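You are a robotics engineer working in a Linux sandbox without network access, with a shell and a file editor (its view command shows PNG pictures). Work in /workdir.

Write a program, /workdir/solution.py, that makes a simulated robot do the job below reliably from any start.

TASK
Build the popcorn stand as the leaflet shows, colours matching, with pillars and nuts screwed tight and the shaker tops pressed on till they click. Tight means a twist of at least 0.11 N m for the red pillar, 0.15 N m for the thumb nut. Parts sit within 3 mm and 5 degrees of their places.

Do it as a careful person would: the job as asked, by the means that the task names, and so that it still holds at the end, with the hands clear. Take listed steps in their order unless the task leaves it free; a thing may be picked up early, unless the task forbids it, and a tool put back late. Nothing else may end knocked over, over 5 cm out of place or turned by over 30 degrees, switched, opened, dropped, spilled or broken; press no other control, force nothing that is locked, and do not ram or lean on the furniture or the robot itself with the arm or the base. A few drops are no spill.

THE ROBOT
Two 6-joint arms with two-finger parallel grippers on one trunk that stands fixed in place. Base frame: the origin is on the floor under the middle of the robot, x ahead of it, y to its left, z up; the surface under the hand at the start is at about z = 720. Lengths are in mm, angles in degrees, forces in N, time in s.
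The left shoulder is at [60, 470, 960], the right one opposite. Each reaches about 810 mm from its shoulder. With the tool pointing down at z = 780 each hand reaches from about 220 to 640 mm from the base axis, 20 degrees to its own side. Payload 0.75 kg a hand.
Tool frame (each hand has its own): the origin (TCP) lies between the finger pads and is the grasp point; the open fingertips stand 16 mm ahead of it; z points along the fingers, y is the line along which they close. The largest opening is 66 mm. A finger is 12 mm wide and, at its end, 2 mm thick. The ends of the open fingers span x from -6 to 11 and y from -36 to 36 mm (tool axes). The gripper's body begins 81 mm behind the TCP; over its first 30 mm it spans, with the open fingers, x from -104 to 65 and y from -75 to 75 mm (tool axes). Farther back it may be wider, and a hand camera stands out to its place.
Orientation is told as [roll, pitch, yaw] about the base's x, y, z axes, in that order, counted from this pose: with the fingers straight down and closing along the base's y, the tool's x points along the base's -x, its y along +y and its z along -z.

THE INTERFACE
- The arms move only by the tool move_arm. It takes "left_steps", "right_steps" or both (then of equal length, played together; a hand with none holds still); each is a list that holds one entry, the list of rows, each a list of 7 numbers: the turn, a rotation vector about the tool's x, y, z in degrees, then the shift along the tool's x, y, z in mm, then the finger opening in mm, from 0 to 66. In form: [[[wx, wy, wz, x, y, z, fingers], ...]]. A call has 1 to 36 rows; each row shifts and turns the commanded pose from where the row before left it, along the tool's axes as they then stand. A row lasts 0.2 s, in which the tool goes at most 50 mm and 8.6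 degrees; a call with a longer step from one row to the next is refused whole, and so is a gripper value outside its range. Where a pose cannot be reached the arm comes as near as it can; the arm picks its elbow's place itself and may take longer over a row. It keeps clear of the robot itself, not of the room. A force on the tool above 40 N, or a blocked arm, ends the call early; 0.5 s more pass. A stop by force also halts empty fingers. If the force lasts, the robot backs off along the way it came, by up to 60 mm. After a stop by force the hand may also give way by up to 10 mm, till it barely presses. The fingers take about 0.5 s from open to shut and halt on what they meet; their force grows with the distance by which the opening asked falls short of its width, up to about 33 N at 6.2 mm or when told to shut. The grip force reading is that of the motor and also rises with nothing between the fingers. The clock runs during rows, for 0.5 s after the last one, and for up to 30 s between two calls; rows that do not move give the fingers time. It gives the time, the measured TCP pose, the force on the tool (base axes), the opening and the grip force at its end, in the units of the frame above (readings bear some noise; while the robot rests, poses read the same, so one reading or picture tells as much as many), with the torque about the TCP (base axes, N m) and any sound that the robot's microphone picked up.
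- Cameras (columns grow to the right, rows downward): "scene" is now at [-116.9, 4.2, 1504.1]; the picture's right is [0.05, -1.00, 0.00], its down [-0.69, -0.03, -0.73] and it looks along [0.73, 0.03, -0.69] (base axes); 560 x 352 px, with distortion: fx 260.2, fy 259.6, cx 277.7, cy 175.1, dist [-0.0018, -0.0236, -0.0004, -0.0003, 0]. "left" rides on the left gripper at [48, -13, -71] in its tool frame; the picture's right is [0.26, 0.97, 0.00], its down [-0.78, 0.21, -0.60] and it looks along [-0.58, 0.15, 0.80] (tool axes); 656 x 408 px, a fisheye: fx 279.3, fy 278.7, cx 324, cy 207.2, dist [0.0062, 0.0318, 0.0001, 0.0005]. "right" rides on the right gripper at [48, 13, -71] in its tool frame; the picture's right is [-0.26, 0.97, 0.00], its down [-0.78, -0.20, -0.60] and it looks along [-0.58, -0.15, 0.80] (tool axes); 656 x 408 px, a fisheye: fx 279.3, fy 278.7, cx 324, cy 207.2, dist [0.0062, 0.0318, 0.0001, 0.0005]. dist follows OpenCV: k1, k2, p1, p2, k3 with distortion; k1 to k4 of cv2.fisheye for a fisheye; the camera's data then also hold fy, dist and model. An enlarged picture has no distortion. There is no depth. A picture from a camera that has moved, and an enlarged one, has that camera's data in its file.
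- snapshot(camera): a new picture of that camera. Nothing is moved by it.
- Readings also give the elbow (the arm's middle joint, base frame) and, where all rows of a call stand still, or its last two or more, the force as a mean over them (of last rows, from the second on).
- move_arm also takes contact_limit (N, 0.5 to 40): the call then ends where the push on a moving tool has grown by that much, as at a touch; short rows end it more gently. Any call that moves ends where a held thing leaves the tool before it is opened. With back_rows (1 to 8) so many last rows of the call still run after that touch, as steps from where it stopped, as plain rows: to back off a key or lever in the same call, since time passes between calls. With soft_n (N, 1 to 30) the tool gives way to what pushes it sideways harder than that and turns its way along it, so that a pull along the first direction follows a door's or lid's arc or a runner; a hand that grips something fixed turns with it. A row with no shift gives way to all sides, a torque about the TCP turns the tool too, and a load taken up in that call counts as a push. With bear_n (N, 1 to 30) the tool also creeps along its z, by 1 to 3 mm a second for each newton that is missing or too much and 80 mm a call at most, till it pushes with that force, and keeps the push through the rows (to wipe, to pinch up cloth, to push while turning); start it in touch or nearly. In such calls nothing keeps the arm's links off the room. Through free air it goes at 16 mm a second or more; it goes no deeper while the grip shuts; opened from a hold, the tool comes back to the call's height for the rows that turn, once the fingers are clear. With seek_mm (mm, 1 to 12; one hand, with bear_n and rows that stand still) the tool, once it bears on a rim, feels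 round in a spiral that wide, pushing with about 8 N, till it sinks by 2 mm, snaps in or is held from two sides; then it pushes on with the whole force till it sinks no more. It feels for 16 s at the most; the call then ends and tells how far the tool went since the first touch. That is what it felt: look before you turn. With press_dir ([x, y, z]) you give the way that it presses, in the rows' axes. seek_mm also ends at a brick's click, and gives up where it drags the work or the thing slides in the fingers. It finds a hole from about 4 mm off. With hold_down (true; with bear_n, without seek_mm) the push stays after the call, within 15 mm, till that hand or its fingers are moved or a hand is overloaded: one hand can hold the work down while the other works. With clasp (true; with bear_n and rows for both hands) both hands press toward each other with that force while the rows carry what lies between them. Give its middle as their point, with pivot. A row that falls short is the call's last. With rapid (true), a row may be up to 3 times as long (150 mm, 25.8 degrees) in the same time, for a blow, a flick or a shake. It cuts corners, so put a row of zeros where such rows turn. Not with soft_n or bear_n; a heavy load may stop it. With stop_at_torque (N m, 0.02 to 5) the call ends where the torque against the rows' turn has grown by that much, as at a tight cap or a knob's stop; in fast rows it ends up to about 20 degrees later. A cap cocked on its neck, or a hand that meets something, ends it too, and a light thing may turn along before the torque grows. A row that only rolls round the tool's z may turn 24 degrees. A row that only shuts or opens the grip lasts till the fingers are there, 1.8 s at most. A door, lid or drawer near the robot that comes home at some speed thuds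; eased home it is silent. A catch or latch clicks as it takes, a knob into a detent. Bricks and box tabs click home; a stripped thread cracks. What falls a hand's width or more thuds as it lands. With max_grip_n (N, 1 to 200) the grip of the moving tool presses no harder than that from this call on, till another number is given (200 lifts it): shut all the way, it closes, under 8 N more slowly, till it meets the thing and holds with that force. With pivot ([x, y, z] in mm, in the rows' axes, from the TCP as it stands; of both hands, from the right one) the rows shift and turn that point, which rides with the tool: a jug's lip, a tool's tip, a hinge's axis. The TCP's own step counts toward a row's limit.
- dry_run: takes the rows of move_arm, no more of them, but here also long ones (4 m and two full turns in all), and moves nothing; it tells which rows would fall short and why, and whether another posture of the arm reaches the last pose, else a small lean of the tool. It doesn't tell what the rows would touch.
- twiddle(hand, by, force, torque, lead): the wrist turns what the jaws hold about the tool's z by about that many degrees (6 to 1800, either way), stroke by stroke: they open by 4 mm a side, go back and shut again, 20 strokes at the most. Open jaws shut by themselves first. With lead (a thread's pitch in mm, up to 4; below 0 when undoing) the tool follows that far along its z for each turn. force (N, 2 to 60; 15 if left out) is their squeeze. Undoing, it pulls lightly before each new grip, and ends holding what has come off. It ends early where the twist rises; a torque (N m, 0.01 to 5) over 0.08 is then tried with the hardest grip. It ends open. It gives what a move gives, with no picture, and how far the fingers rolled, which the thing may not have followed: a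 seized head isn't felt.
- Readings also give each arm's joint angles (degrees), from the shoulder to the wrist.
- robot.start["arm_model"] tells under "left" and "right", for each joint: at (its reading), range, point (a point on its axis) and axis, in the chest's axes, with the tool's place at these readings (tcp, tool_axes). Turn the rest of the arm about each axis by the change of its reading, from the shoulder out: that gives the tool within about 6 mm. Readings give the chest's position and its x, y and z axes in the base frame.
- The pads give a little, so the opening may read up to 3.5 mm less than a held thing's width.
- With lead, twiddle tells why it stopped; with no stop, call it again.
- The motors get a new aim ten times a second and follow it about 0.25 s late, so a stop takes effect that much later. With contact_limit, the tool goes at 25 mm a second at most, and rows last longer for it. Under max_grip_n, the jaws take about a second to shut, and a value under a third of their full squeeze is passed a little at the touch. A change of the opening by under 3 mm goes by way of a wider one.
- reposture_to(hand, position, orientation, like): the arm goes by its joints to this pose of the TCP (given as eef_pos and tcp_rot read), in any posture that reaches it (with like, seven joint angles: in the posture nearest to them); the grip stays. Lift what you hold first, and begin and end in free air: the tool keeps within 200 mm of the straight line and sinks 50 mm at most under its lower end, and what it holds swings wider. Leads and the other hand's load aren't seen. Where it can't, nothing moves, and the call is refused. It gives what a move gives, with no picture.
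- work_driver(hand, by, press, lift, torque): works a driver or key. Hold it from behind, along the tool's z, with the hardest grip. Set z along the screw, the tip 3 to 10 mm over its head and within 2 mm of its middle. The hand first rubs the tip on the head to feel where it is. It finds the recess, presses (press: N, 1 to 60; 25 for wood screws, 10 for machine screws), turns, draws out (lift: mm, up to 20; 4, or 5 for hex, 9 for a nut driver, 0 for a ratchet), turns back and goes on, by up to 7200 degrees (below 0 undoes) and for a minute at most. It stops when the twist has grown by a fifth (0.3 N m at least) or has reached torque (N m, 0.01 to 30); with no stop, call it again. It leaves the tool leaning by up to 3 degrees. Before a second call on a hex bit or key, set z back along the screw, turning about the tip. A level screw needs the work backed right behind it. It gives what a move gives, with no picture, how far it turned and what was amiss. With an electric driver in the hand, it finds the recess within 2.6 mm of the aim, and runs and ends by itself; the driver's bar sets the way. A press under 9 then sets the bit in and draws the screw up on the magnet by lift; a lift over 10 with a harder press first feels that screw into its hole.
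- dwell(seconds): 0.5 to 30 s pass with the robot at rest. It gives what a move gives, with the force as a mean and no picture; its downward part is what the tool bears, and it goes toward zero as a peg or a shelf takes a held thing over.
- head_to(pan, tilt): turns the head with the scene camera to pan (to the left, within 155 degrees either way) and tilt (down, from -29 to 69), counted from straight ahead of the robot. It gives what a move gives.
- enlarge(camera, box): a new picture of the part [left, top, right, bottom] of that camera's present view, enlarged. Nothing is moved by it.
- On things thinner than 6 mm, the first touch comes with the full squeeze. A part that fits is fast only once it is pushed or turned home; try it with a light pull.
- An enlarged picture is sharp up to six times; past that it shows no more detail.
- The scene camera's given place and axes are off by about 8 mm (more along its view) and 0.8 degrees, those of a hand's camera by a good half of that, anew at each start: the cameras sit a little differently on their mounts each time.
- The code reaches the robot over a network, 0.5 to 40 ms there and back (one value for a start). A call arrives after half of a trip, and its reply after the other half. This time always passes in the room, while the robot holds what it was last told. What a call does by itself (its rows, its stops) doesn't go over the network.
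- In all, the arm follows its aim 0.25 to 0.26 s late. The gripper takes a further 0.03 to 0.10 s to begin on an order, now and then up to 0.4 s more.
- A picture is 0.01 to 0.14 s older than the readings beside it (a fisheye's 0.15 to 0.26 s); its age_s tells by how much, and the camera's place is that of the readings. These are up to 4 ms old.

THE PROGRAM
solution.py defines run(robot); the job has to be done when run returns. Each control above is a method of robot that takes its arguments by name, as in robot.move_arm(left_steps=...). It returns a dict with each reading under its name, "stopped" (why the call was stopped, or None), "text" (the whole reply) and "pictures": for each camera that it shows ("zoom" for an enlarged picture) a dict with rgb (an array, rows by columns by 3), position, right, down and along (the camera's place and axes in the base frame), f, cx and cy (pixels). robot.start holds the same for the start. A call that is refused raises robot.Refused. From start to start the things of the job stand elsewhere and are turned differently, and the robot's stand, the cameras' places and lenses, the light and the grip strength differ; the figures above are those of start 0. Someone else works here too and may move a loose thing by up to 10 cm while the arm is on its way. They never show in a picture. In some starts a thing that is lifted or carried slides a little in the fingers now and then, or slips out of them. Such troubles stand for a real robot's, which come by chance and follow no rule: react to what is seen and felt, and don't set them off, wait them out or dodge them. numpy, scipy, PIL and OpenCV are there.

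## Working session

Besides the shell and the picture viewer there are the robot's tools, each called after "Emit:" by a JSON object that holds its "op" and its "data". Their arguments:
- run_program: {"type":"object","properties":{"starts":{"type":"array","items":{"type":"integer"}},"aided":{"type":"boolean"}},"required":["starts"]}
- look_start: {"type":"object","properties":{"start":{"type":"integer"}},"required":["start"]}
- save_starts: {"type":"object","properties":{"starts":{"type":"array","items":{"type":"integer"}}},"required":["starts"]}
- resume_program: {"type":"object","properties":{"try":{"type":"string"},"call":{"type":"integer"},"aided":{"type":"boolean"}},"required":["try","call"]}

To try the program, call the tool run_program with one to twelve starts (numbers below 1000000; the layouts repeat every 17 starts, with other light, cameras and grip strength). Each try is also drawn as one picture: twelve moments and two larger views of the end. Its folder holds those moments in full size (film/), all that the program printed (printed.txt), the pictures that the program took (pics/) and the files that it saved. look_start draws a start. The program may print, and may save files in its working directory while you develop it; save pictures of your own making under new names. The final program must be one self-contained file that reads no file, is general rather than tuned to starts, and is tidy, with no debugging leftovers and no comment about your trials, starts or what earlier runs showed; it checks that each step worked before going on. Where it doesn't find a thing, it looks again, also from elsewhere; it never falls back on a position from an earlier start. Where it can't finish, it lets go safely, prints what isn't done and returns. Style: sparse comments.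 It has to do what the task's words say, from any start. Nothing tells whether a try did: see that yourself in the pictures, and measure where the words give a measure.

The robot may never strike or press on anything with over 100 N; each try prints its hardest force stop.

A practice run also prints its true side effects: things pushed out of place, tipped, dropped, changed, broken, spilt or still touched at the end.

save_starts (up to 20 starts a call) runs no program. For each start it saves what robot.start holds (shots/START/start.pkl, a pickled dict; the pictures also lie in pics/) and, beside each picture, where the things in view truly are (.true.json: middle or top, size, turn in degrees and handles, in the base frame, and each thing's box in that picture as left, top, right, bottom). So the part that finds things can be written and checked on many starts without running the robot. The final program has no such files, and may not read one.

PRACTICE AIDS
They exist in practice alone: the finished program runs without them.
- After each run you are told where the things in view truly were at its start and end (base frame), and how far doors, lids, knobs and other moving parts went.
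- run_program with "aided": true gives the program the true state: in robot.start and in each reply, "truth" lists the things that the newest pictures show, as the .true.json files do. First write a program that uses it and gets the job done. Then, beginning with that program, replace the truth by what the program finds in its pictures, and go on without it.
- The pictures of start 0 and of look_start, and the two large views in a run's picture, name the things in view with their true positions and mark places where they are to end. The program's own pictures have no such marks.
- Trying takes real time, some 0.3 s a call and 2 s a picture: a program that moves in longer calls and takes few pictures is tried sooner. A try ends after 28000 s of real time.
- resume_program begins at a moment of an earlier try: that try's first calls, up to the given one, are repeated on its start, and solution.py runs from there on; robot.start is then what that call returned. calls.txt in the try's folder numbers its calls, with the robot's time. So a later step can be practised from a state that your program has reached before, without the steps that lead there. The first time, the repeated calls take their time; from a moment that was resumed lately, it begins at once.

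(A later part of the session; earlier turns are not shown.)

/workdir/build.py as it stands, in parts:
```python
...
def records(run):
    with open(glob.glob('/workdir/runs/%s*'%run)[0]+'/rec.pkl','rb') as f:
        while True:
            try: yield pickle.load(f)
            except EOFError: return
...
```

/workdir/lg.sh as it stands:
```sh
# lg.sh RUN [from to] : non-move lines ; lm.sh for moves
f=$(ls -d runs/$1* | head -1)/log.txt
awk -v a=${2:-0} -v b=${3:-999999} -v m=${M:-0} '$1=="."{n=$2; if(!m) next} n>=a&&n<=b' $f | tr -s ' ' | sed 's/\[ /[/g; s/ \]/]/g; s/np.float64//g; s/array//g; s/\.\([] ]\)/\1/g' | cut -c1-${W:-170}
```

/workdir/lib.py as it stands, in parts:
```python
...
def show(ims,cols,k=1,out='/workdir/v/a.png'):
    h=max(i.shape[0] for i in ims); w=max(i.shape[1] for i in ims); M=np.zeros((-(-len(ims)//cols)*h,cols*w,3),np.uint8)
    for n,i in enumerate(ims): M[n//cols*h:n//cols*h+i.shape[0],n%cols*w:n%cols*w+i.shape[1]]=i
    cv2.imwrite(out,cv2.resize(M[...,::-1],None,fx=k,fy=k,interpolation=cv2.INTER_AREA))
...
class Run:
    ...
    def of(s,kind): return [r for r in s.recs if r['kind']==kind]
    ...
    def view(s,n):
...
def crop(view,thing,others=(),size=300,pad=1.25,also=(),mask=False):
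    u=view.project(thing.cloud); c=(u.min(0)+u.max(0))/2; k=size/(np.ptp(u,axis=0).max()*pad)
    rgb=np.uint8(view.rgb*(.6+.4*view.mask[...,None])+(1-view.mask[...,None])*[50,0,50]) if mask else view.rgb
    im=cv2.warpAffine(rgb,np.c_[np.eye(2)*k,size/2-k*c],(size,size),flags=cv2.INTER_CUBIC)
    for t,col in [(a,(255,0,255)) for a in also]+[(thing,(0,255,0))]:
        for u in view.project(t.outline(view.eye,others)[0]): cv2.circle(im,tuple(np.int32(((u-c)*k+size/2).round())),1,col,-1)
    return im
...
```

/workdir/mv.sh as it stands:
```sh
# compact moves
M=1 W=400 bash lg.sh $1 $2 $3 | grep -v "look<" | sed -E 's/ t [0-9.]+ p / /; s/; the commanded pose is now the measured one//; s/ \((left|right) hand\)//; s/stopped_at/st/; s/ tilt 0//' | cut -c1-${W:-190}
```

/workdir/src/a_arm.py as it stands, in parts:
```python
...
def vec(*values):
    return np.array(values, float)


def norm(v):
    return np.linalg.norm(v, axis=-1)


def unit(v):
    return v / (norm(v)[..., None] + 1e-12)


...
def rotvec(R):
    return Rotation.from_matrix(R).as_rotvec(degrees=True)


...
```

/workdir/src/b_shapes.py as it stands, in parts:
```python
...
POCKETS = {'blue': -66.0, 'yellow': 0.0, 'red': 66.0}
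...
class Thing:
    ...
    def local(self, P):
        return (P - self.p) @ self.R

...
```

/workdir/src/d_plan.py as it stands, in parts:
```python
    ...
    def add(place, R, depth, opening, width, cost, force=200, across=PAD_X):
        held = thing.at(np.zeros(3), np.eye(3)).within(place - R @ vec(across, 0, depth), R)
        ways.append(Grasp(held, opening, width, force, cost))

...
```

View /workdir/runs/042_start1053/film.png

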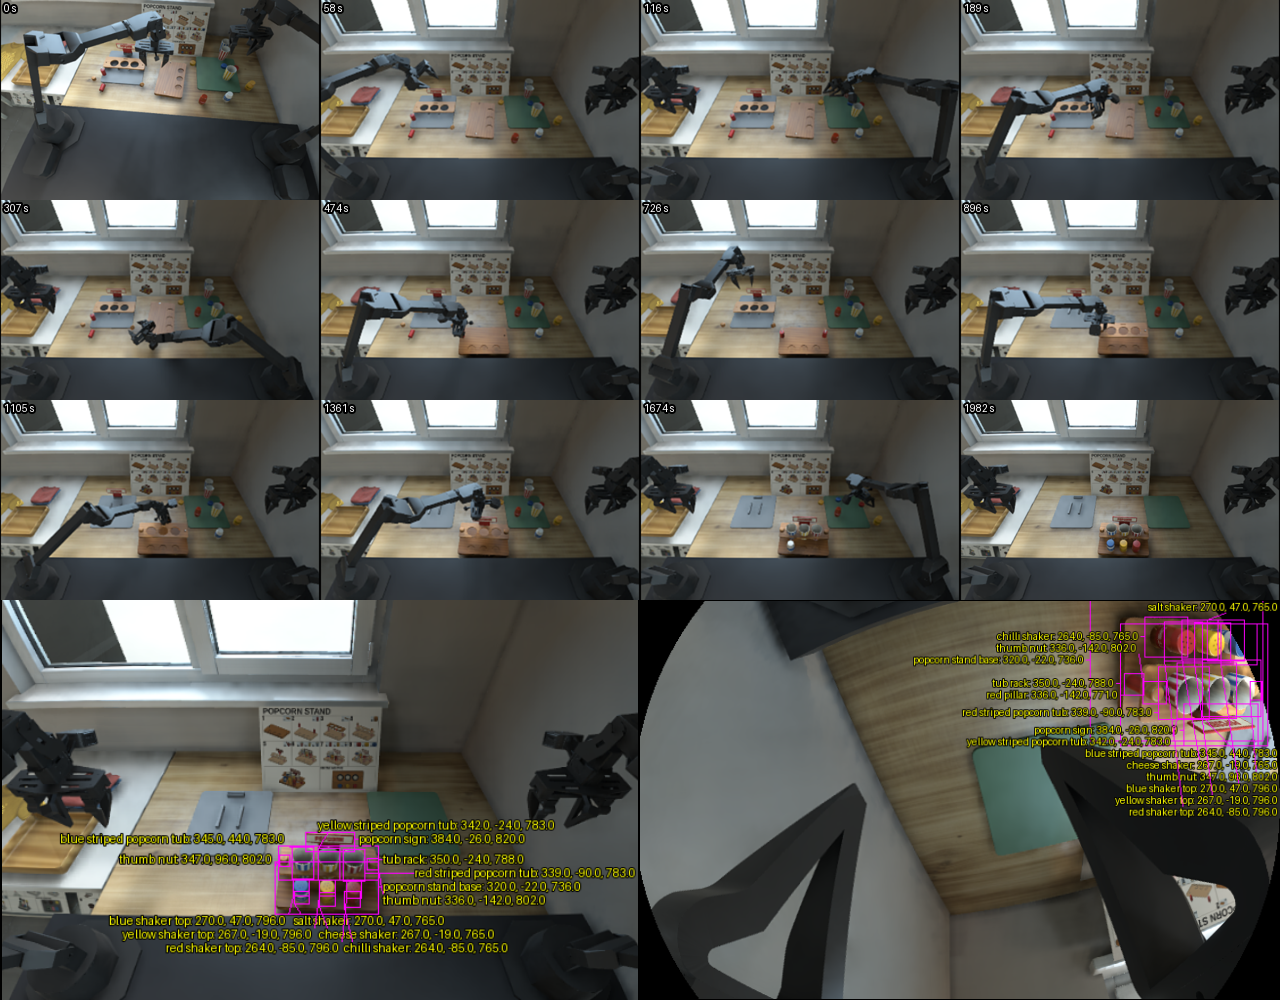

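```bash
cd /workdir && ls runs/042_start1053 runs/042_start1053/film | head -40; echo; W=175 bash mv.sh 042_start1040 646 700
```

```text
runs/042_start1053:
calls.txt
film
film.png
log.txt
pics
printed.txt
rec.pkl
solution.py
top15.png
top208.png
top365.png
top91.png

runs/042_start1053/film:
00_0s.png
01_58s.png
02_116s.png
03_189s.png
04_307s.png
05_474s.png
06_726s.png
07_896s.png
08_1105s.png
09_1361s.png
10_1674s.png
11_1982s.png

  646 l withdraw<screw 6 [340.6 95.1 861.3] z [-0.1 -0.1] q6 -60 F [0.4 -0.7 -5.4] T [-0.19 -0.11 -0.02] w 34.3 0.2 
STEP 646 t 856.0 real 1520 mount right nut
  647 l travel<park 14 [250.4 431.2 1081.7] z [0.4 -0] q6 -13 F [4.6 -1.3 2.5] T [0.02 -0.23 0.02] w 34.3 0.0 
  648 r travel<go 15 [314.5 -39.4 921.6] z [-13.7 5.7] q6 74 F [-6.5 -8.4 -0.4] T [0.03 -0.1 0.01] w 65.5 0.0 
 fit 650 spot base 0.87 d [1.4 -2 -0.5] r [0 0.3 0.7] 
 spot 650 base 0.87 [311.9 -24.3 729.5] 
  651 r travel<go 16 [713.7 -308.9 947.9] z [27.1 11] q6 141 F [-16.6 -3.8 -2.9] T [0.1 -0.14 0] w 65.5 0.2 
  654 r travel<go 7 [695.2 -410.9 912.4] z [31.6 30.9] q6 109 F [13.7 -1.5 -2.5] T [0 0.07 0.13] w 65.5 0.0 
 spot 656 right nut 0.25 [829.3 -324.9 730.2] 
  657 r travel<park 24 [248.6 -430.3 1080.8] z [0.3 0.2] q6 12 F [4.3 -0.3 2.3] T [0.1 -0.13 0.05] w 65.5 0.0 
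 fit 668 spot blue tub 0.88 d [0.3 -0.1 -1] r [-0 0 -0] 
 spot 668 blue tub 0.88 [456.9 -300.3 770.9] tilt 1 
 fit 668 spot yellow tub 0.93 d [-0 0 -0.7] r [-0 0 -0] 
 spot 668 yellow tub 0.93 [591.2 -225.8 771.1] tilt 1 
 fit 668 spot red tub 0.85 d [-0 0 -0.4] r [0 -0 0] 
 spot 668 red tub 0.85 [723.9 -511.2 762.4] tilt 1 
 fit 668 spot blue shaker 0.92 d [-0.3 0 0.1] r [-0 -0.2 0] 
 spot 668 blue shaker 0.92 [762.9 -270.9 753.9] tilt 3 
 fit 668 spot yellow shaker 0.87 d [0.3 -0.1 -0.3] r [-0.2 -0.1 -0] 
 spot 668 yellow shaker 0.87 [606.2 -350.3 762.6] tilt 2 
 fit 668 spot red shaker 0.79 d [0 -0 -0.4] r [-0.2 -0.2 0] 
 spot 668 red shaker 0.79 [644.1 -90 752.9] tilt 1 
 fit 668 spot red top 0.71 d [-0.5 0.5 -0.1] r [-3.8 -1.4 -0.2] 
 spot 668 red top 0.71 [409.4 -436 737.6] tilt 41 
 fit 668 spot yellow top 0.92 d [0 -0 -0.5] r [0.1 0.1 -0] 
 spot 668 yellow top 0.92 [340.9 -305 727.8] tilt 1 
 fit 668 spot blue top 0.98 d [-0.8 0.5 -0.7] r [-0 0.3 -0] 
 spot 668 blue top 0.98 [506.6 -395.5 736.4] tilt 1 
 spot 668 right nut 0.43 [828.9 -260 730.4] 
 fit 668 spot right nut 0.42 d [4.5 -1.1 0.9] r [-0.1 -0 -0] 
 spot 668 right nut 0.43 [828.9 -260 730.4] 
  669 r travel<go 19 [747 -291.2 879.1] z [29.1 21.9] q6 125 F [-17.2 -1.7 0.8] T [0.04 -0.15 -0.07] w 65.5 0.1 
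 fit 671 spot right nut 0.23 d [0.4 6.4 0.2] r [-0 -0 0] 
 spot 671 right nut 0.33 [844.9 -235.3 730] 
  672 r travel<park 19 [721.7 -293.9 876.1] z [24.1 20.5] q6 116 F [-13.8 -1.8 1.4] T [-0.13 0.13 0.09] w 65.5 0.0 stopped in row 3: the force on the tool passed its limit at 
  674 r travel<park 18 [249.2 -430.4 1081.4] z [0.4 0.1] q6 13 F [4.6 0.7 2.2] T [0.1 -0.15 0] w 65.5 0.0 
  675 l travel<go 17 [674.2 259.3 924.8] z [15.9 -15.5] q6 -133 F [-15 4.5 -0.8] T [0.01 -0.23 0] w 65.9 0.1 
 spot 677 right nut 0.68 [713.5 323.9 729.7] 
  678 l travel<go 4 [681.6 325.7 856.3] z [14.6 -11.3] q6 -143 F [19.3 -4.5 -2] T [-0.02 0.18 0] w 65.9 0.1 
  681 l travel<go 8 [687.9 403.2 857.2] z [15.6 -36.1] q6 -130 F [1.7 0.4 2.9] T [0.05 0.18 -0.15] w 65.9 0.0 
 fit 683 spot right nut 0.86 d [0.2 0.2 0.1] r [-0.4 0.1 0] 
 spot 683 right nut 0.86 [713.7 324.1 730.1] 
 shift right nut None
  684 l travel<go 16 [541.1 312.7 904.6] z [29.7 -17.2] q6 -62 F [8.7 -1.2 -2.2] T [0.02 0.21 -0.05] w 65.9 0.0 
 fit 686 spot sign 0.85 d [1.3 0.1 0] r [-0.4 -0.6 -0.2] 
 spot 686 sign 0.85 [657.4 289.5 772.5] tilt 92 
 shift sign ('left', (4.1), ([325., 415., 729]), 0)
  687 l travel<go 14 [592.5 288.1 815.7] z [44.7 -1.6] q6 -134 F [-5.2 1.6 3.5] T [-0.16 0.17 -0.06] w 65.9 0.1 
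 fit 689 grip sign 0.96 d [0.3 -0.7 -0.6] r [0.3 -0.7 -0.4] 
  690 l slide<grip 3 [620 288.1 794.2] z [45.5 -1.2] q6 -135 F [-6.1 2.1 3] T [-0.1 0.13 -0.16] w 65.9 0.0 
  691 l settle<grip 1 [621.1 287.7 794.6] z [45.6 -1.2] q6 -135 F [-6.4 3.4 3.2] T [-0.01 0.05 -0.1] w 65.9 0.0 
  692 l settle<grip 1 [621.4 288.3 794.8] z [45.6 -1.2] q6 -135 F [-1.7 0.2 2.5] T [-0.1 0.12 -0.03] w 65.9 0.1 
 fit 694 grip sign 0.96 d [-0.8 -0.1 0.4] r [0.1 -0.6 0.2] 
  695 l fingers<grip 2 [621.4 288.5 794.7] z [45.6 -1.2] q6 -135 F [-1 -0.7 2.7] T [-0.07 0.14 -0.04] w 65.9 0.0 
  696 l slide<grip 4 [644.7 290.1 778.4] z [46 -1.1] q6 -134 F [-5.6 1.2 3.7] T [0.04 -0.11 0.17] w 65.9 0.0 
  697 l settle<grip 1 [645.6 289.2 778.5] z [46 -1.2] q6 -134 F [-5.2 0.5 4.5] T [0.01 -0.11 0.15] w 65.9 0.1 
  698 l settle<grip 1 [644.9 289.1 777.1] z [45.8 -1.2] q6 -133 F [-5.7 2.3 4] T [0.1 -0.15 0.08] w 65.9 0.1 
  699 l fingers<grip 2 [644.8 289.4 777] z [45.8 -1.1] q6 -133 F [-3.2 1.7 3] T [-0.06 0.18 -0.18] w 58.9 26.0 
  700 l lift<take 9 [643.9 290.3 824.2] z [45.6 -0.8] q6 -116 F [6.8 -4 -6.9] T [0.13 -0.12 0.15] w 58.9 25.8 
```

```bash
cd /workdir && W=165 bash mv.sh 042_start1053 122 192 | sed -E 's/ T \[[^]]*\]//'
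```

```text
  122 l travel<go 14 [418.9 143.2 858.9] z [-4.3 18.1] q6 29 F [-7.8 8.5 -0.4] w 66.0 0.1 
 fit 124 spot right nut 0.79 d [3.7 1.7 -0.3] r [-6 10.1 0.1] 
 spot 124 right nut 0.79 [407.3 161.9 738.9] tilt 17 
 shift right nut ('right', (6.5), ([280., -275., 730]), 0)
  125 l travel<park 15 [249.3 431.4 1082] z [0.4 -0] q6 -10 F [5.2 -0.9 3.3] w 66.0 0.0 
  126 r travel<go 27 [366 121.9 786.8] z [30 33.1] q6 84 F [-2.5 -5.7 4.5] w 65.5 0.0 
 fit 129 grip right nut 0.89 d [-0.9 -1.1 -4.1] r [15.6 -11.2 0.5] 
  130 r slide<grip 3 [383.8 131.9 752.8] z [35.6 40.4] q6 154 F [-4.9 -7.8 9.3] w 65.5 0.0 
  131 r settle<grip 1 [383.1 133.6 754.1] z [35.2 40.9] q6 155 F [-2.5 -6.6 8.7] w 65.5 0.1 
 fit 133 grip right nut 0.83 d [0.5 0.3 -0.1] r [-3.7 1.9 0.3] 
  134 r fingers<grip 2 [383 133.9 754.1] z [35.2 41.1] q6 156 F [-0.9 -1 4.2] w 45.6 0.1 
  135 r slide<grip 4 [403.3 153.7 759] z [34.8 39.3] q6 136 F [-5.4 -8.7 5.4] w 45.6 0.0 
  136 r settle<grip 1 [401.8 155.6 759.4] z [34.3 39.8] q6 138 F [-4 -5.8 4.4] w 45.6 0.0 
  137 r settle<grip 1 [402.3 155.4 760.2] z [34.4 39.7] q6 138 F [0.1 -1.2 1.5] w 45.6 0.2 
  138 r fingers<grip 2 [402.1 157.1 762.6] z [34.7 39.8] q6 138 F [-0.7 -2.3 2.9] w 0.0 18.1 
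  139 r fingers<grip 2 [401.8 157.1 762.5] z [34.6 39.9] q6 138 F [1.4 3.1 0.5] w 45.6 0.0 
SETBACK 139 the fingers did not shut on the right nut
  140 r let_go<recover 1 [401.7 156.5 761.6] z [34.6 39.8] q6 138 F [2.5 2.4 -1] w 45.6 0.0 
  141 r fingers<let_go 2 [401.5 156.8 761.8] z [34.6 39.9] q6 138 F [1.5 1.9 -1.3] w 57.6 0.1 
  142 r withdraw<recover 6 [367.6 116.7 776.8] z [34.5 39.8] q6 151 F [4.6 10 -6.4] w 57.6 0.1 
STEP 142 t 219.5 real 366 place_base
  144 r travel<go 28 [459.6 -31 927.2] z [-0.8 17.3] q6 124 F [-11.1 -9.8 -1] w 65.5 0.0 
 fit 147 spot base 0.94 d [0.1 -0.1 -0] r [-0.1 0 0.1] 
 spot 147 base 0.94 [474 -12.7 730] 
  148 r travel<park 15 [248 -430.5 1081.2] z [0.7 0] q6 12 F [4.9 1.5 2.6] w 65.5 0.1 
  150 l travel<go 12 [416.4 188.2 860.5] z [-15.2 -11.4] q6 -54 F [-8.5 4.6 1] w 66.0 0.1 
 fit 152 spot right nut 0.82 d [0.8 0.1 -0.3] r [-11.7 7.3 -0.3] 
 spot 152 right nut 0.82 [407.7 161.2 734.4] tilt 18 
 shift right nut ('right', (8.6), ([280., -275., 730]), 0)
  153 l travel<park 12 [248.9 430.4 1081.2] z [0.8 -0.2] q6 -11 F [4.4 -2.1 2.6] w 66.0 0.1 
  154 r travel<go 28 [362.7 118.8 781.4] z [30.7 33.5] q6 96 F [-2.4 -5.8 5.7] w 65.5 0.1 
 fit 156 grip right nut 0.85 d [1 1.6 -0.7] r [5.3 -0.2 0.1] 
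  157 r slide<grip 3 [388.4 136.3 759.1] z [30.8 36.5] q6 114 F [-3.5 -6.6 5.5] w 65.5 0.1 
 fit 160 grip right nut 0.91 d [-1.7 -1.6 1] r [7.3 -7.2 -0] 
  161 r fingers<grip 2 [388.8 137.3 759] z [30.8 36.8] q6 116 F [-2.9 -4.9 6.4] w 45.6 0.1 
  162 r slide<grip 3 [400.3 152.6 762] z [34.4 39.9] q6 142 F [-4.7 -6.7 5.2] w 45.6 0.0 
  163 r settle<grip 1 [399.8 153.7 762.6] z [34.4 40.1] q6 142 F [-4.6 -7.5 4.8] w 45.6 0.0 
  164 r fingers<grip 2 [399.6 154 761.8] z [34.5 40.1] q6 142 F [-2.2 -5 4.8] w 0.0 18.0 
  165 r fingers<grip 2 [399.3 154.5 762.2] z [34.4 40.3] q6 142 F [-1 -0.2 0.3] w 46.3 0.1 
SETBACK 165 the fingers did not shut on the right nut
  166 r let_go<recover 1 [399.4 154.5 762.3] z [34.4 40.3] q6 142 F [1.4 1.4 -0.9] w 46.3 0.1 
  167 r fingers<let_go 2 [399.6 154.2 762.1] z [34.5 40.2] q6 141 F [-1 -1.3 1.4] w 58.3 0.1 
  168 r withdraw<recover 6 [366 115 776.8] z [34.2 40.2] q6 153 F [4.3 10.5 -6.7] w 58.3 0.1 
STEP 168 t 264.7 real 430 place_base
  170 r travel<go 30 [454.7 -20 924.7] z [7.9 15.1] q6 162 F [-1.1 -0.9 -4.3] w 66.0 0.2 
 fit 173 spot base 0.94 d [0.2 -0.1 0.3] r [-0 -0 -0] 
 spot 173 base 0.94 [474.1 -12.8 730.3] 
 fit 173 spot right nut 0.93 d [-0.7 -1 -0.1] r [-1.4 2.1 0.1] 
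 spot 173 right nut 0.93 [406.3 160.2 734.6] tilt 30 
  174 r travel<park 17 [248.4 -430 1081.5] z [0.4 -0.1] q6 12 F [4.1 0.8 3.2] w 66.0 0.1 
  176 l travel<go 12 [410.9 177.1 856] z [-12.4 -8.7] q6 -70 F [-7.4 4.9 1.6] w 66.0 0.0 
 fit 178 spot right nut 0.81 d [0.9 1 -0.1] r [-11.2 5.4 -0.2] 
 spot 178 right nut 0.81 [407.2 161.2 734.8] tilt 18 
 shift right nut ('right', (7.0), ([280., -275., 730]), 0)
  179 l travel<park 13 [249.2 429.6 1080.3] z [0.9 -0.4] q6 -11 F [5 -1.4 3.4] w 66.0 0.0 
  180 r travel<go 37 [366.5 120.3 789.5] z [28.7 31.1] q6 -117 F [-3.1 -7.7 4.2] w 66.0 0.2 
  181 r travel<go 37 [366.9 120 783.3] z [28.8 31.1] q6 -116 F [-3.2 -6.5 3.9] w 66.0 0.2 
 fit 184 grip right nut 0.98 d [-0.3 -0.3 -0.3] r [12.5 -9.3 0.2] 
  185 r slide<grip 3 [380.5 130.8 764.1] z [33.8 36.8] q6 -48 F [2.5 3.9 2.1] w 66.0 0.0 stopped in row 3: the force on the tool passed its limit
  186 r settle<grip 1 [381 137.1 770.1] z [34.6 37.6] q6 -47 F [-3.9 -8.5 9.6] w 66.0 0.1 
  187 r settle<grip 1 [379.6 139.6 771.9] z [34.7 38] q6 -46 F [-5 -10.6 15.4] w 66.0 0.0 
  188 r settle<grip 1 [379.5 140.4 772.9] z [34.7 38.2] q6 -45 F [-6.2 -11.4 21.1] w 66.0 0.0 
  189 r settle<grip 1 [379.6 140.6 773.1] z [34.7 38.3] q6 -45 F [-7.9 -13.6 21.3] w 66.0 0.1 
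  190 r settle<grip 1 [379.7 140.9 773.4] z [34.7 38.4] q6 -45 F [-7 -12.6 22.2] w 66.0 0.0 
  191 r settle<grip 1 [379.6 140.8 774] z [34.7 38.5] q6 -44 F [-1.7 -3.7 19.5] w 66.0 0.0 
SETBACK 191 the hand does not get to the right nut
STEP 191 t 307.4 real 485 place_base
```

```bash
cd /workdir && export OMP_NUM_THREADS=1 OPENBLAS_NUM_THREADS=1; cat runs/042_start1038/printed.txt | head -5 | cut -c1-300; grep -h " 672 r" runs/042_start1040/log.txt | cut -c100-500; grep -h "\. 174 " runs/042_start1037/log.txt | cut -c1-400;  grep -h "\. 151 " runs/042_start1051/log.txt | cut -c1-400; grep -h "\. 1102 " runs/042_start1046/log.txt | cut -c1-500; python - <<'E'
from lib import *
for d in sorted(glob.glob('runs/04[01]*')+glob.glob('runs/036*')):
    T={}
    for r in records(d[5:]):
        if r['kind']=='view':
            for t in r['truth']: T[t['name']+('L' if 'nut' in t['name'] and t['centre'][1]>0 else '')]=t
    try: a,b=vec(*T['thumb nutL']['centre']),vec(*T['thumb nut']['centre'])
    except KeyError: continue
    if abs(norm(a-b)-238)>2: continue
    u=unit(b-a); v=np.cross(Z,u); o=((a+b)+vec(*T['popcorn stand base']['centre'])+22*v)/3
    f=lambda k,x,y:(np.c_[u,v].T@(T[k]['centre']-o)-[x,y]).round(1)
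    print(d[5:],'rack',f('tub rack',0,8),*[f(c+' striped popcorn tub',x,0) for c,x in POCKETS.items()],[T[c+' striped popcorn tub']['tilt'] for c in POCKETS])
print(T['red striped popcorn tub'])
R=Run('042_start1040')
for r in R.of('move'):
    if r['n'] in(669,672): print(r['raw'],r['aim'])
E
```

```text
t 1571.6 []
.4] T [-0.13  0.13  0.09] w 65.5 0.0 stopped in row 3 (right hand): the force on the tool passed its limit at 40 N (the readings are from after the stop); the commanded pose is now the measured one {'stopped in row 3 (right hand)': 'the force on the tool passed its limit at 40 N (the readings are from after the stop); the commanded pose is now the measured one'}
    . 174 l drag<place_base 51 t 239.6 p [318.  -31.1 756.2] z [-13.9 -25.5] q6 -88 F [ 5.7 -6.3 -0.8] T [ 0.26  0.04 -0.17] w 0.0 16.5 stopped in row 30 (left hand): the held thing left the tool; the commanded pose is now the measured one {'stopped in row 30 (left hand)': 'the held thing left the tool; the commanded pose is now the measured one'}
    . 151 r drag<place_base 24 t 215.1 p [499.6 -47.5 763. ] z [10.4  0.7] q6 45 F [ -9.5 -10.8   2.3] T [ 0.07 -0.14  0.03] w 0.0 25.8 stopped in row 4 (right hand): the held thing left the tool; the commanded pose is now the measured one {'stopped in row 4 (right hand)': 'the held thing left the tool; the commanded pose is now the measured one'}
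    . 1102 r withdraw<release 6 t 1362.4 p [ 513.6 -422.   834.8] z [-38.9  24.4] q6 33 F [-31.    3.8   1.2] T [-0.49 -2.36 -1.28] w 66.1 0.0  {'right hand out of reach, approached as far as the arm can': 'row 6 (row 6: joint 2, 5 at its end (1 is at the shoulder); short by 3.0 mm and 0.0 degrees)'}
036_start51 rack [-0.3 -0.3] [ 0.8 -0.7] [ 0.9 -0.3] [-2.1  0. ] [0, 0, 0]
036_start55 rack [ 0.7 -0.6] [-0.2 -0.1] [-0.2  0.3] [0.8 0.7] [0, 0, 0]
036_start59 rack [0.8 0.1] [ 1.3 -0.9] [-0.6  1. ] [-1.3 -1.1] [0, 0, 0]
036_start60 rack [0.2 0. ] [-0.5  1.6] [0.6 0. ] [-0.4  1.3] [0, 0, 0]
036_start63 rack [ 1.2 -1.3] [-0.9 -1.5] [-0.9 -0.3] [ 0.1 -1.2] [0, 0, 0]
036_start7 rack [-0.1 -0.3] [423.1 440.2] [449.4 133.6] [174.2 -62.3] [0, 0, 0]
040_start1005 rack [0.1 0.1] [2.5 0.6] [0.8 1.1] [1.1 1.8] [0, 0, 0]
040_start1006 rack [0.  0.4] [-0.6  0.1] [0.5 0.4] [-1.4  1.4] [0, 0, 0]
040_start1008 rack [0.7 0. ] [ 1.9 -1.1] [0.9 0. ] [-1.1  0.1] [0, 0, 0]
040_start1013 rack [ 0.9 -1. ] [223.9 124.4] [348.7 112.2] [197.7 410.6] [0, 0, 0]
040_start1016 rack [-0.5 -0.9] [-0.1 -2.1] [-0.8  1.1] [0.2 0.1] [0, 0, 0]
040_start1017 rack [ 1.5 -0.6] [-0.2 -0.3] [-0.1  0.3] [1. 0.] [0, 0, 0]
040_start1018 rack [ 0.7 -0.5] [545.6 459.6] [278.9  -5.1] [183.9  72.1] [0, 0, 84]
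040_start1019 rack [-0.7 -1.3] [-1.8  1.1] [-0.8  0.7] [ 0.2 -0.7] [0, 0, 0]
041_start1024 rack [ 0.3 -1. ] [-1.1  0.8] [-1.  1.] [-1.   0.3] [0, 0, 0]
041_start1026 rack [ 0.8 -0.9] [-0.9  0.4] [1.4 0.1] [ 0.7 -0.4] [0, 0, 0]
041_start1027 rack [0.6 0.1] [1.9 1.1] [ 0.4 -0.9] [0.6 0.2] [0, 0, 0]
041_start1028 rack [ 1.1 -0. ] [ 0.  -1.4] [-0.9  0. ] [ 1.1 -0.6] [0, 0, 0]
041_start1030 rack [ 1. -0.] [-2.  1.] [ 2. -1.] [ 1. -1.] [0, 0, 0]
041_start1031 rack [ 0.3 -0. ] [ 0.1 -0.9] [ 0.1 -0. ] [-0.9 -0.1] [0, 0, 0]
041_start1035 rack [0.6 0.1] [-0.1  1.9] [-0.7 -0. ] [ 0.8 -1.8] [0, 0, 19]
{'name': 'red striped popcorn tub', 'centre': [319.0, -85.0, 787.0], 'size': [58.0, 58.0, 85.0], 'yaw': 99.0, 'tilt': 19, 'foot_top_z': [735.0, 838.0]}
[ 10.36  62.62  29.72  21.28  50.5  122.33] [ 10.24  61.97  29.17  21.51  50.13 122.89]
[ 10.69  58.56  35.95  19.5   54.38 113.41] [ 12.93 -32.51 115.83   0.28  93.21   9.94]
```

```bash
cd /workdir && W=150 bash mv.sh 042_start1046 1408 1440 | sed -E 's/ T \[[^]]*\]//' | grep -v "spot"; echo; W=150 bash mv.sh 042_start1051 1294 1320 | sed -E 's/ T \[[^]]*\]//' | grep -v "spot"
```

```text
 fit 1409 grip red top 0.88 d [0.9 0.1 -2.1] r [2.6 -13.2 0] 
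  1410 r fingers<grip 2 [389.5 -300.9 776.6] z [2.7 -3.8] q6 16 F [5.4 4.5 -3.8] w 58.1 0.0 
  1411 r slide<grip 4 [388.5 -305.5 745.8] z [15.5 -1.3] q6 43 F [0.3 1.2 2.4] w 58.1 0.2 
  1412 r settle<grip 1 [389 -304.1 745.9] z [15.8 -1] q6 44 F [1 0.8 2.7] w 58.1 0.1 
  1413 r fingers<grip 2 [387.1 -304.1 745] z [15.5 -0.8] q6 43 F [1 0.8 3.2] w 36.8 21.9 
  1414 r lift<take 9 [389.9 -303.5 796] z [15.7 -1] q6 32 F [-0.3 0 -4.8] w 36.8 21.6 
 fit 1416 check_hold red top 0.97 d [-0.1 -0.5 -0.9] r [1.5 -5 0.5] 
  1417 r travel<go 13 [275.3 -100.3 841.8] z [-4.9 -1.4] q6 34 F [0.6 0.7 2.6] w 36.8 21.3 
 fit 1419 check_hold red top 0.71 d [-0.2 0 0.4] r [0 -0.1 -0] 
 fit 1419 check_hold red top 0.92 d [3.2 0.4 -3.2] r [5.6 -14.1 -0.1] 
SETBACK 1419 the red top has swung round in the fingers
  1420 r lift<recover 9 [275.9 -100.7 891.8] z [-4.7 -1.5] q6 35 F [0.3 1 -5] w 36.8 22.0 
  1421 r travel<go 11 [445.3 -382.4 848.1] z [-15.4 13.1] q6 39 F [1.8 0.1 2.4] w 36.8 21.9 
 fit 1423 check_hold red top 0.78 d [-0 0.2 -0.4] r [-0.1 -0.1 0] 
 fit 1423 check_hold red top 0.88 d [-1.5 3.2 6.4] r [1.2 1.4 0] 
  1424 r travel<go 3 [446.3 -381.1 773.7] z [-15.3 13] q6 36 F [0.7 -0.3 2] w 36.8 22.1 
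  1425 r slide<put 3 [448.8 -380.6 758.1] z [-14.9 13.1] q6 36 F [-2.3 -0.4 2.5] w 36.8 21.8 
  1426 r lower<put 1 [446.3 -379 755.4] z [-15.4 13] q6 36 F [1.4 0.2 3.3] w 36.8 21.3 
  1427 r lower<put 1 [444.9 -379.3 751.7] z [-15.5 12.9] q6 36 F [2 -0.9 2] w 36.8 22.1 
  1428 r let_go<release 1 [444.8 -379.2 751.7] z [-15.5 12.9] q6 35 F [1.6 0.2 -0.7] w 36.8 21.6 
  1429 r fingers<let_go 2 [444.8 -379.4 751.6] z [-15.5 12.9] q6 35 F [-1.9 0.1 -0.7] w 57.7 0.0 
  1430 r withdraw<release 6 [459.7 -388.9 801.2] z [-15.7 12.6] q6 37 F [0.8 0.2 -4.6] w 57.7 0.1 
STEP 1430 t 1708.0 real 2987 mount red top
  1432 r travel<go 14 [341.6 -67.9 919.7] z [-16.1 14.1] q6 77 F [-4.7 -5 -0.3] w 65.8 0.1 
  1435 r travel<go 11 [422.7 -406.8 854.1] z [2.9 21.4] q6 72 F [7.9 0.2 -2.1] w 65.8 0.0 
  1438 r travel<go 7 [441.5 -378.3 811.6] z [-0.3 -0.3] q6 74 F [-6.2 -1 1.6] w 65.8 0.0 
 fit 1441 grip red top 0.98 d [0.5 1.1 -0] r [-0.2 0 0] 

  1294 r slide<grip 4 [466.1 -491.5 742.8] z [-0.2 0] q6 -44 F [-4.8 1.1 3.2] w 58.1 0.0 
  1295 r settle<grip 1 [466 -491.5 740.8] z [0.2 -0] q6 -44 F [1.9 -0.6 2.8] w 58.1 0.0 
  1296 r fingers<grip 2 [465.1 -491.1 739.8] z [0.2 0.2] q6 -43 F [2.9 0 2] w 37.0 32.9 
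  1297 r lift<take 9 [465.9 -492.4 788.6] z [0.3 0.3] q6 -43 F [1 0.6 -4.6] w 37.0 32.9 
 fit 1299 check_hold yellow top 0.70 d [0.4 0.3 -0.4] r [-1.1 1.3 -0] 
 fit 1299 check_hold yellow top 0.86 d [-1 -0.5 -0.6] r [11.6 -14.2 -0] 
  1300 r travel<go 37 [256.7 -15.5 846.6] z [10.8 -14.1] q6 -50 F [0.1 1.1 2.6] w 37.0 33.0 
  1301 r travel<go 37 [256.8 -15.6 839] z [10.8 -14.1] q6 -50 F [0.3 2.6 2.6] w 37.0 32.8 
 fit 1303 check_hold yellow top 0.84 d [0.1 -0.4 0.5] r [-0 -0 -0] 
SETBACK 1303 the yellow top has swung round in the fingers
  1304 r lift<recover 9 [255.5 -16.4 886.9] z [11 -14.3] q6 -51 F [0.4 2.5 -5.9] w 37.0 33.0 
  1305 r travel<go 17 [373 -286.9 831.6] z [-6.3 -16.9] q6 -28 F [1.4 0.9 3.3] w 37.0 33.0 
 fit 1307 check_hold yellow top 0.92 d [0.1 -0.1 0] r [0 -0 0] 
  1308 r travel<go 3 [371.6 -285.4 757.4] z [-6.2 -17.1] q6 -25 F [2 1 2.5] w 37.0 33.0 
  1309 r slide<put 3 [371.1 -286.4 744.2] z [-6.2 -17.2] q6 -25 F [-2.1 0 11.2] w 37.0 32.9 
  1310 r lower<put 1 [370.4 -287.5 741.9] z [-6.5 -17.2] q6 -25 F [-3.6 -2.9 9.4] w 37.0 33.2 
  1311 r lower<put 1 [370.4 -288.1 740.4] z [-6.6 -17.2] q6 -25 F [-1.9 -1.9 10.3] w 37.0 32.6 
  1312 r lower<put 1 [372.2 -286.4 738.2] z [-6.3 -16.9] q6 -25 F [-6.1 -4.7 9.5] w 37.0 33.0 
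  1313 r lower<put 1 [372.7 -286.3 737.9] z [-6.1 -17] q6 -25 F [0 0.3 13.6] w 36.6 32.2 
  1314 r lower<put 1 [372.7 -286.3 737.8] z [-6 -17.1] q6 -25 F [-2.4 -2.4 21.4] w 36.6 32.0 
  1315 r let_go<release 1 [373.3 -285.6 738.2] z [-5.9 -17] q6 -25 F [-3.9 -3.3 0.9] w 36.6 32.6 
  1316 r fingers<let_go 2 [373.2 -285.5 738.4] z [-6 -17] q6 -25 F [-2.6 -2.6 0.9] w 57.7 0.2 
  1317 r withdraw<release 6 [380.4 -267.4 790.4] z [-6.2 -16.9] q6 -26 F [0.8 0.5 -5.4] w 57.7 0.1 
STEP 1317 t 1577.7 real 2792 mount yellow top
  1319 r travel<go 17 [295.9 -17.5 921.6] z [14.2 -9.9] q6 -50 F [-3.7 -10.6 -0.5] w 65.9 0.1 
```

```bash
cd /workdir && W=150 bash mv.sh 042_start1053 1000 1062 | sed -E 's/ T \[[^]]*\]//' | grep -v -e "spot" -e travel; echo;  W=150 bash mv.sh 042_start1052 1225 1290 | sed -E 's/ T \[[^]]*\]//' | grep -v -e "top " -e base
```

```text
  1000 l lower<push_home 1 [372.3 -26.8 821.5] z [46 -1.8] q6 -111 F [-2.4 5.3 7.3] w 59.0 25.3 
  1001 l let_go<release 1 [372.5 -26.8 821.8] z [45.9 -1.7] q6 -111 F [-3.8 10.3 -1] w 58.8 25.6 
  1002 l fingers<let_go 2 [372.7 -27.5 822.4] z [46 -1.9] q6 -112 F [-0.5 2 -0.3] w 66.0 0.0 
  1003 l withdraw<release 6 [330 -27.2 853.5] z [46.1 -1.7] q6 -112 F [2.7 -11 -5.2] w 66.0 0.0 
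  1005 l slide<straighten 5 [386.5 15.9 870.7] z [0.2 -0.1] q6 38 F [1.2 -1.5 2.6] w 66.0 0.0 
 fit 1007 sight base 0.80 d [-1.3 -0.2 -0.9] r [-0.1 0.1 -0.7] 
 fit 1007 sight rack 0.82 d [-0.2 0 -0.1] r [0 -0 -0.3] 
  1008 l fingers<straighten 2 [386.5 16.2 869.4] z [0.2 -0] q6 38 F [2.8 -3 2.9] w 20.4 0.0 
  1009 l settle<straighten 1 [384.9 16.6 862.6] z [-0.4 0.4] q6 39 F [-5.5 7.2 0.8] w 20.4 0.0 
  1010 l settle<straighten 1 [384.6 15.6 861.4] z [-0.4 0] q6 39 F [9.1 -13.9 0] w 20.4 0.0 
  1011 l settle<straighten 1 [384.3 16.2 861.9] z [-0.5 0.2] q6 39 F [-0.6 -0.5 -3.5] w 20.4 0.1 
  1012 l settle<straighten 1 [384.5 15.2 862.3] z [-0.5 -0.1] q6 39 F [8.1 -12 -1.2] w 20.4 0.0 
  1013 l fingers<straighten 2 [384.6 15.1 862.6] z [-0.4 -0.1] q6 39 F [2.3 -3.6 -3.5] w 14.4 0.2 
  1014 l fingers<straighten 2 [384.5 15.1 862.9] z [-0.4 -0.1] q6 39 F [3.1 -3.4 -3] w 10.3 0.1 
  1015 l fingers<straighten 2 [384.5 15.1 863.2] z [-0.4 -0.1] q6 39 F [7.4 -10.7 -1.2] w 5.5 0.2 
  1016 l fingers<straighten 2 [384.5 15 863.3] z [-0.4 -0.1] q6 39 F [8.1 -10 -1.3] w 5.5 0.1 
  1017 l fingers<straighten 2 [384.5 15 863.7] z [-0.4 -0.2] q6 39 F [4.2 -5.3 -2.3] w 11.5 0.0 
  1018 l fingers<straighten 2 [384.5 14.8 864] z [-0.4 -0.2] q6 39 F [4.5 -8 -1.1] w 66.0 0.0 
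  1019 l withdraw<straighten 6 [383.9 15.2 917.3] z [-0.3 -0.3] q6 39 F [0.5 -1.1 -4.8] w 66.0 0.0 
 fit 1023 sight base 0.77 d [0.4 0.2 -0.5] r [-0 0.2 0.2] 
 fit 1023 sight rack 0.78 d [-0.1 0 -0.3] r [0.1 -0.1 -0.2] 
 fit 1023 on_seat sign 0.90 d [5.1 -0.2 0.6] r [-1.3 -6.3 0.5] 
 fit 1023 on_seat sign 0.89 d [4.2 -0.1 1.8] r [-1 -6.3 0.5] 
 on seat sign 0.9 [5.13 -0.16 0.55] 6.4
SETBACK 1023 the sign is not home and fast
STEP 1023 t 1373.1 real 2371 mount sign
 fit 1033 sight base 0.84 d [0.9 -0.8 0] r [0.2 0.2 -0] 
 fit 1033 sight rack 0.84 d [0.1 0.1 0] r [0.1 -0 -0.1] 
 fit 1033 on_seat sign 0.87 d [-5.3 0.2 0.6] r [0.8 6 0.2] 
 fit 1033 on_seat sign 0.71 d [-3 -3.1 5.4] r [2.5 0.2 0] 
 on seat sign 0.87 [-5.28 0.23 0.59] 6.0
  1035 l slide<straighten 4 [384.3 16.2 869.4] z [0 -0.1] q6 39 F [1.2 -1.5 3.5] w 66.0 0.1 
 fit 1037 sight base 0.80 d [-0.5 -0.4 -0.8] r [-0 0.1 -0] 
 fit 1037 sight rack 0.85 d [-0.3 0 -0.3] r [0.1 -0.1 -0.3] 
  1038 l fingers<straighten 2 [384.3 16.8 868.5] z [0 0.1] q6 39 F [0 0 2.2] w 19.9 0.1 
  1039 l settle<straighten 1 [384.8 15.9 864.8] z [0.1 -0.1] q6 39 F [-2.8 2.8 2.1] w 19.9 0.1 
  1040 l settle<straighten 1 [384.7 16.1 862.3] z [-0 0] q6 39 F [-5.5 6.9 0.8] w 19.9 0.1 
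  1041 l settle<straighten 1 [384 14.9 862.4] z [-0.2 -0.3] q6 39 F [-6.5 9 -0.1] w 19.9 0.0 
  1042 l settle<straighten 1 [384.5 15.1 862.5] z [-0 -0.2] q6 39 F [-1.7 2.4 0.3] w 19.9 0.0 
  1043 l fingers<straighten 2 [385 15.4 862.3] z [0.1 -0.2] q6 39 F [-5.6 6.9 0] w 13.9 0.1 
  1044 l fingers<straighten 2 [384.8 15.6 862.8] z [-0 -0] q6 39 F [-8 12.4 -1.3] w 9.8 0.0 
  1045 l fingers<straighten 2 [385.2 15.8 862.8] z [0.1 0] q6 39 F [-6.2 6.6 -0.5] w 5.5 0.1 
  1046 l fingers<straighten 2 [385.4 15.7 862.8] z [0.1 -0] q6 39 F [-4.7 6.7 0.5] w 5.5 0.2 
  1047 l fingers<straighten 2 [385.6 15.9 863] z [0.2 0.1] q6 39 F [1.4 0 -0.5] w 12.5 0.1 
  1048 l fingers<straighten 2 [385.2 16.1 863] z [0.1 0.1] q6 39 F [0.6 0 -0.2] w 66.0 0.1 
  1049 l withdraw<straighten 6 [385.2 15.6 916.7] z [0 0.1] q6 39 F [-1.7 1.3 -5.5] w 66.0 0.0 
 fit 1052 sight base 0.75 d [0.5 -0.1 -0.6] r [-0 0.1 0.1] 
 fit 1052 sight rack 0.72 d [0.1 0.1 0.1] r [0 -0 0] 
 fit 1052 on_seat sign 0.93 d [4.8 -0.2 0.1] r [-0.3 -1.8 0.4] 
 fit 1052 on_seat sign 0.90 d [4.6 -0.1 0.5] r [-0.7 -1.8 0.4] 
 on seat sign 0.93 [4.81 -0.17 0.14] 1.8
SETBACK 1052 the sign is not home and fast
STEP 1052 t 1414.7 real 2423 mount sign
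 fit 1062 sight base 0.74 d [0.8 -0.7 -0.6] r [0.1 -0 0] 
 fit 1062 sight rack 0.80 d [0 -0 -0.2] r [0.1 -0 -0.1] 
 fit 1062 on_seat sign 0.76 d [0.4 -0.8 -1.6] r [0.3 -1.3 0.4] 
 fit 1062 on_seat sign 0.76 d [0.4 -0.8 -8.7] r [0.4 -1.3 0.5] 
 on seat sign 0.76 [0.38 -0.83 -1.58] 1.3
STEP 1062 t 1433.0 real 2447 mount blue tub

  1226 r travel<go 12 [285.9 -41.5 921.1] z [20.3 8.9] q6 -125 F [0.8 0.5 -4] w 65.9 0.0 
  1229 r travel<go 14 [630.4 -280.6 850.8] z [1.8 -0.4] q6 -121 F [1.1 0.6 2.9] w 65.9 0.1 
 fit 1232 grip red shaker 0.70 d [3.2 3.5 -1.8] r [0.9 0.8 -0] 
SETBACK 1232 a place is out of reach
STEP 1232 t 1525.1 real 2936 mount red shaker
  1234 r travel<go 14 [308.1 -23.8 918] z [16.6 -9.2] q6 -75 F [2.1 6.2 -2.5] w 65.9 0.1 
  1237 r travel<go 12 [579.5 -213.5 869.8] z [28 -32] q6 -74 F [1.2 1.3 2.4] w 65.9 0.1 
 fit 1239 spot red shaker 0.70 d [0.9 1.4 -0.9] r [-0.2 0 -0] 
 spot 1239 red shaker 0.72 [623.9 -280.1 762.8] tilt 2 
  1240 r travel<go 12 [625 -278.9 845.8] z [0.9 -1.5] q6 -61 F [2.9 1.8 3.1] w 65.9 0.1 
 fit 1242 grip red shaker 0.77 d [4 1.7 -2.3] r [0.6 1.1 -0] 
SETBACK 1242 a place is out of reach
STEP 1242 t 1538.1 real 2957 mount red shaker
  1244 r travel<go 13 [336.9 -21.7 918.6] z [0.5 -17.4] q6 -37 F [-0.4 -0.2 -3.8] w 65.9 0.0 
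  1248 r travel<go 13 [587.7 -253.2 892.9] z [12.2 -22.5] q6 -12 F [2.2 1.1 2.9] w 65.9 0.0 
 fit 1250 spot red shaker 0.80 d [2.6 -0.9 -1.7] r [0.4 -0.5 0] 
 spot 1250 red shaker 0.80 [626.5 -281.1 761.1] tilt 1 
  1251 r travel<go 6 [623.6 -280.6 832.3] z [-0.6 -1.5] q6 -11 F [2 0.9 -0.2] w 65.9 0.1 
 fit 1255 grip red shaker 0.75 d [5.1 2.2 -1.5] r [0.3 1 -0] 
SETBACK 1255 a place is out of reach
STEP 1255 t 1551.8 real 2976 mount red shaker
  1257 r travel<go 13 [348.8 -46.7 917.8] z [-13.6 -10.7] q6 10 F [1.4 2 -4.1] w 65.9 0.0 
  1261 r travel<go 12 [594 -264.8 896.2] z [10.6 -17.6] q6 -3 F [0.9 1.2 3.3] w 65.9 0.1 
 fit 1264 spot red shaker 0.80 d [-0.3 -0.2 -1.6] r [0.4 0.2 -0] 
 spot 1264 red shaker 0.80 [626.2 -281.3 760.8] tilt 1 
  1265 r travel<go 5 [626.5 -280.5 845.6] z [0.7 -0.6] q6 -1 F [2.5 0.8 1.7] w 65.9 0.1 
 fit 1268 grip red shaker 0.74 d [3.5 1.3 -1.9] r [-0.2 0.8 -0] 
SETBACK 1268 a place is out of reach
STEP 1268 t 1565.4 real 2998 mount red shaker
  1270 r travel<go 12 [351 -52 921.5] z [-17.6 -6.1] q6 26 F [1.3 -0.3 -5.3] w 65.9 0.1 
  1273 r travel<go 12 [582.8 -271.5 889.1] z [9.8 -4] q6 61 F [2.4 0.7 3.7] w 65.9 0.1 
 fit 1276 spot red shaker 0.74 d [-1.4 -0.5 -0.7] r [0.3 -0.6 0] 
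 spot 1276 red shaker 0.74 [624.8 -281.8 761.5] tilt 1 
  1277 r travel<go 6 [628.5 -280 848.7] z [2.2 0.3] q6 59 F [1.4 0.7 1.7] w 65.9 0.1 
 fit 1280 grip red shaker 0.67 d [1.9 0.1 -0.3] r [-0.6 0.9 -0] 
  1281 r slide<grip 3 [629.7 -280.3 808.8] z [0.4 -0.6] q6 59 F [1.9 1.2 2.7] w 65.9 0.1 
  1282 r settle<grip 1 [626.5 -281.2 802] z [-0.4 -0.9] q6 59 F [0.2 -0.4 2.9] w 65.9 0.0 
 fit 1284 grip red shaker 0.55 d [2.1 0.1 -1.4] r [0.3 0.1 -0] 
  1285 r fingers<grip 2 [626.3 -281 801.5] z [-0.4 -0.9] q6 59 F [-1.1 -0.5 1.7] w 58.1 0.1 
SETBACK 1285 a place is out of reach
  1286 r let_go<recover 1 [626.3 -281 800.4] z [-0.8 -1] q6 59 F [5.3 3.3 -0.6] w 58.1 0.0 
  1287 r fingers<let_go 2 [624 -281.5 798.2] z [-1.1 -1.1] q6 59 F [-1.1 -0.9 -0.1] w 65.9 0.0 
  1288 r withdraw<recover 6 [622.7 -282.3 856.9] z [-0.7 -1.1] q6 58 F [9.4 3 -2] w 65.9 0.1 
STEP 1288 t 1585.9 real 3028 mount red shaker
  1290 r travel<go 11 [345.9 -43.1 929] z [-17 -7.7] q6 35 F [0.7 0.9 -4] w 65.9 0.1 
```

```bash
cd /workdir && export OMP_NUM_THREADS=1 OPENBLAS_NUM_THREADS=1; python - <<'E'
from lib import *
ims=[]
for run,ns in (('042_start1053',(1023,1033,1052,1062)),('042_start1052',None),('042_start1040',None)):
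    R=Run(run); done=set()
    for r in R.of('fit'):
        if r['who']=='on_seat' and r['thing'].name=='sign' and r['n'] not in done and (not ns or r['n'] in ns):
            done.add(r['n']); v=R.view(r['views'][-1]); f=r['found']; t=r['thing']
            print(run,r['n'],unit(t.local(v.eye)-t.shape.middle).round(2),round(r['score'],2),(f.middle-t.middle).round(1),rotvec(f.R@t.R.T).round(1))
            if len(ims)<12: ims.append(crop(v,f,r['known'],size=380,pad=1.3))
show(ims,4)
E
```

```text
042_start1053 1023 [-0.34  0.93  0.09] 0.9 [ 5.1 -0.2  0.6] [-1.3 -6.3  0.5]
042_start1053 1033 [-0.45  0.89 -0.08] 0.87 [-5.3  0.2  0.6] [0.8 6.  0.2]
042_start1053 1052 [-0.43  0.9   0.02] 0.93 [ 4.8 -0.2  0.1] [-0.3 -1.8  0.4]
042_start1053 1062 [-0.29  0.9   0.31] 0.76 [ 0.4 -0.8 -1.6] [ 0.3 -1.3  0.4]
042_start1052 869 [-0.46  0.89 -0.05] 0.87 [-2.3  0.1  0.1] [-0.2  3.3 -0.3]
042_start1052 1502 [0.5  0.86 0.09] 0.64 [ 0.2 -0.   0. ] [-3.3 -6.3  1.5]
042_start1052 1506 [-0.29  0.76  0.58] 0.93 [-1.9 -0.3 -1.8] [-0.1 -4.8  0.1]
042_start1052 1509 [-0.07  0.96 -0.26] 0.75 [-1.7  0.4 -1.6] [-0.1 -4.9  0.1]
042_start1052 1514 [-0.41  0.89  0.2 ] 0.74 [ 2.  -0.8  0.6] [-0.8 -6.8  0. ]
042_start1052 1518 [0.18 0.88 0.45] 0.9 [-1.9  0.1 -1.4] [ 0.1 -5.4 -0. ]
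042_start1052 1535 [-0.45  0.89  0.04] 0.98 [ 0.4  0.  -0. ] [-0.5 -1.6  0.5]
042_start1040 946 [-0.36  0.93  0.09] 0.72 [4.5 0.4 0.4] [-1.8 -0.3  0.2]
042_start1040 949 [0.03 0.89 0.45] 0.89 [ 0.7 -1.  -1.5] [-0.4  0.4 -0.2]
042_start1040 1457 [0.47 0.87 0.13] 0.81 [ 0.  -0.6 -0.5] [-0.3  0.1  0. ]
```

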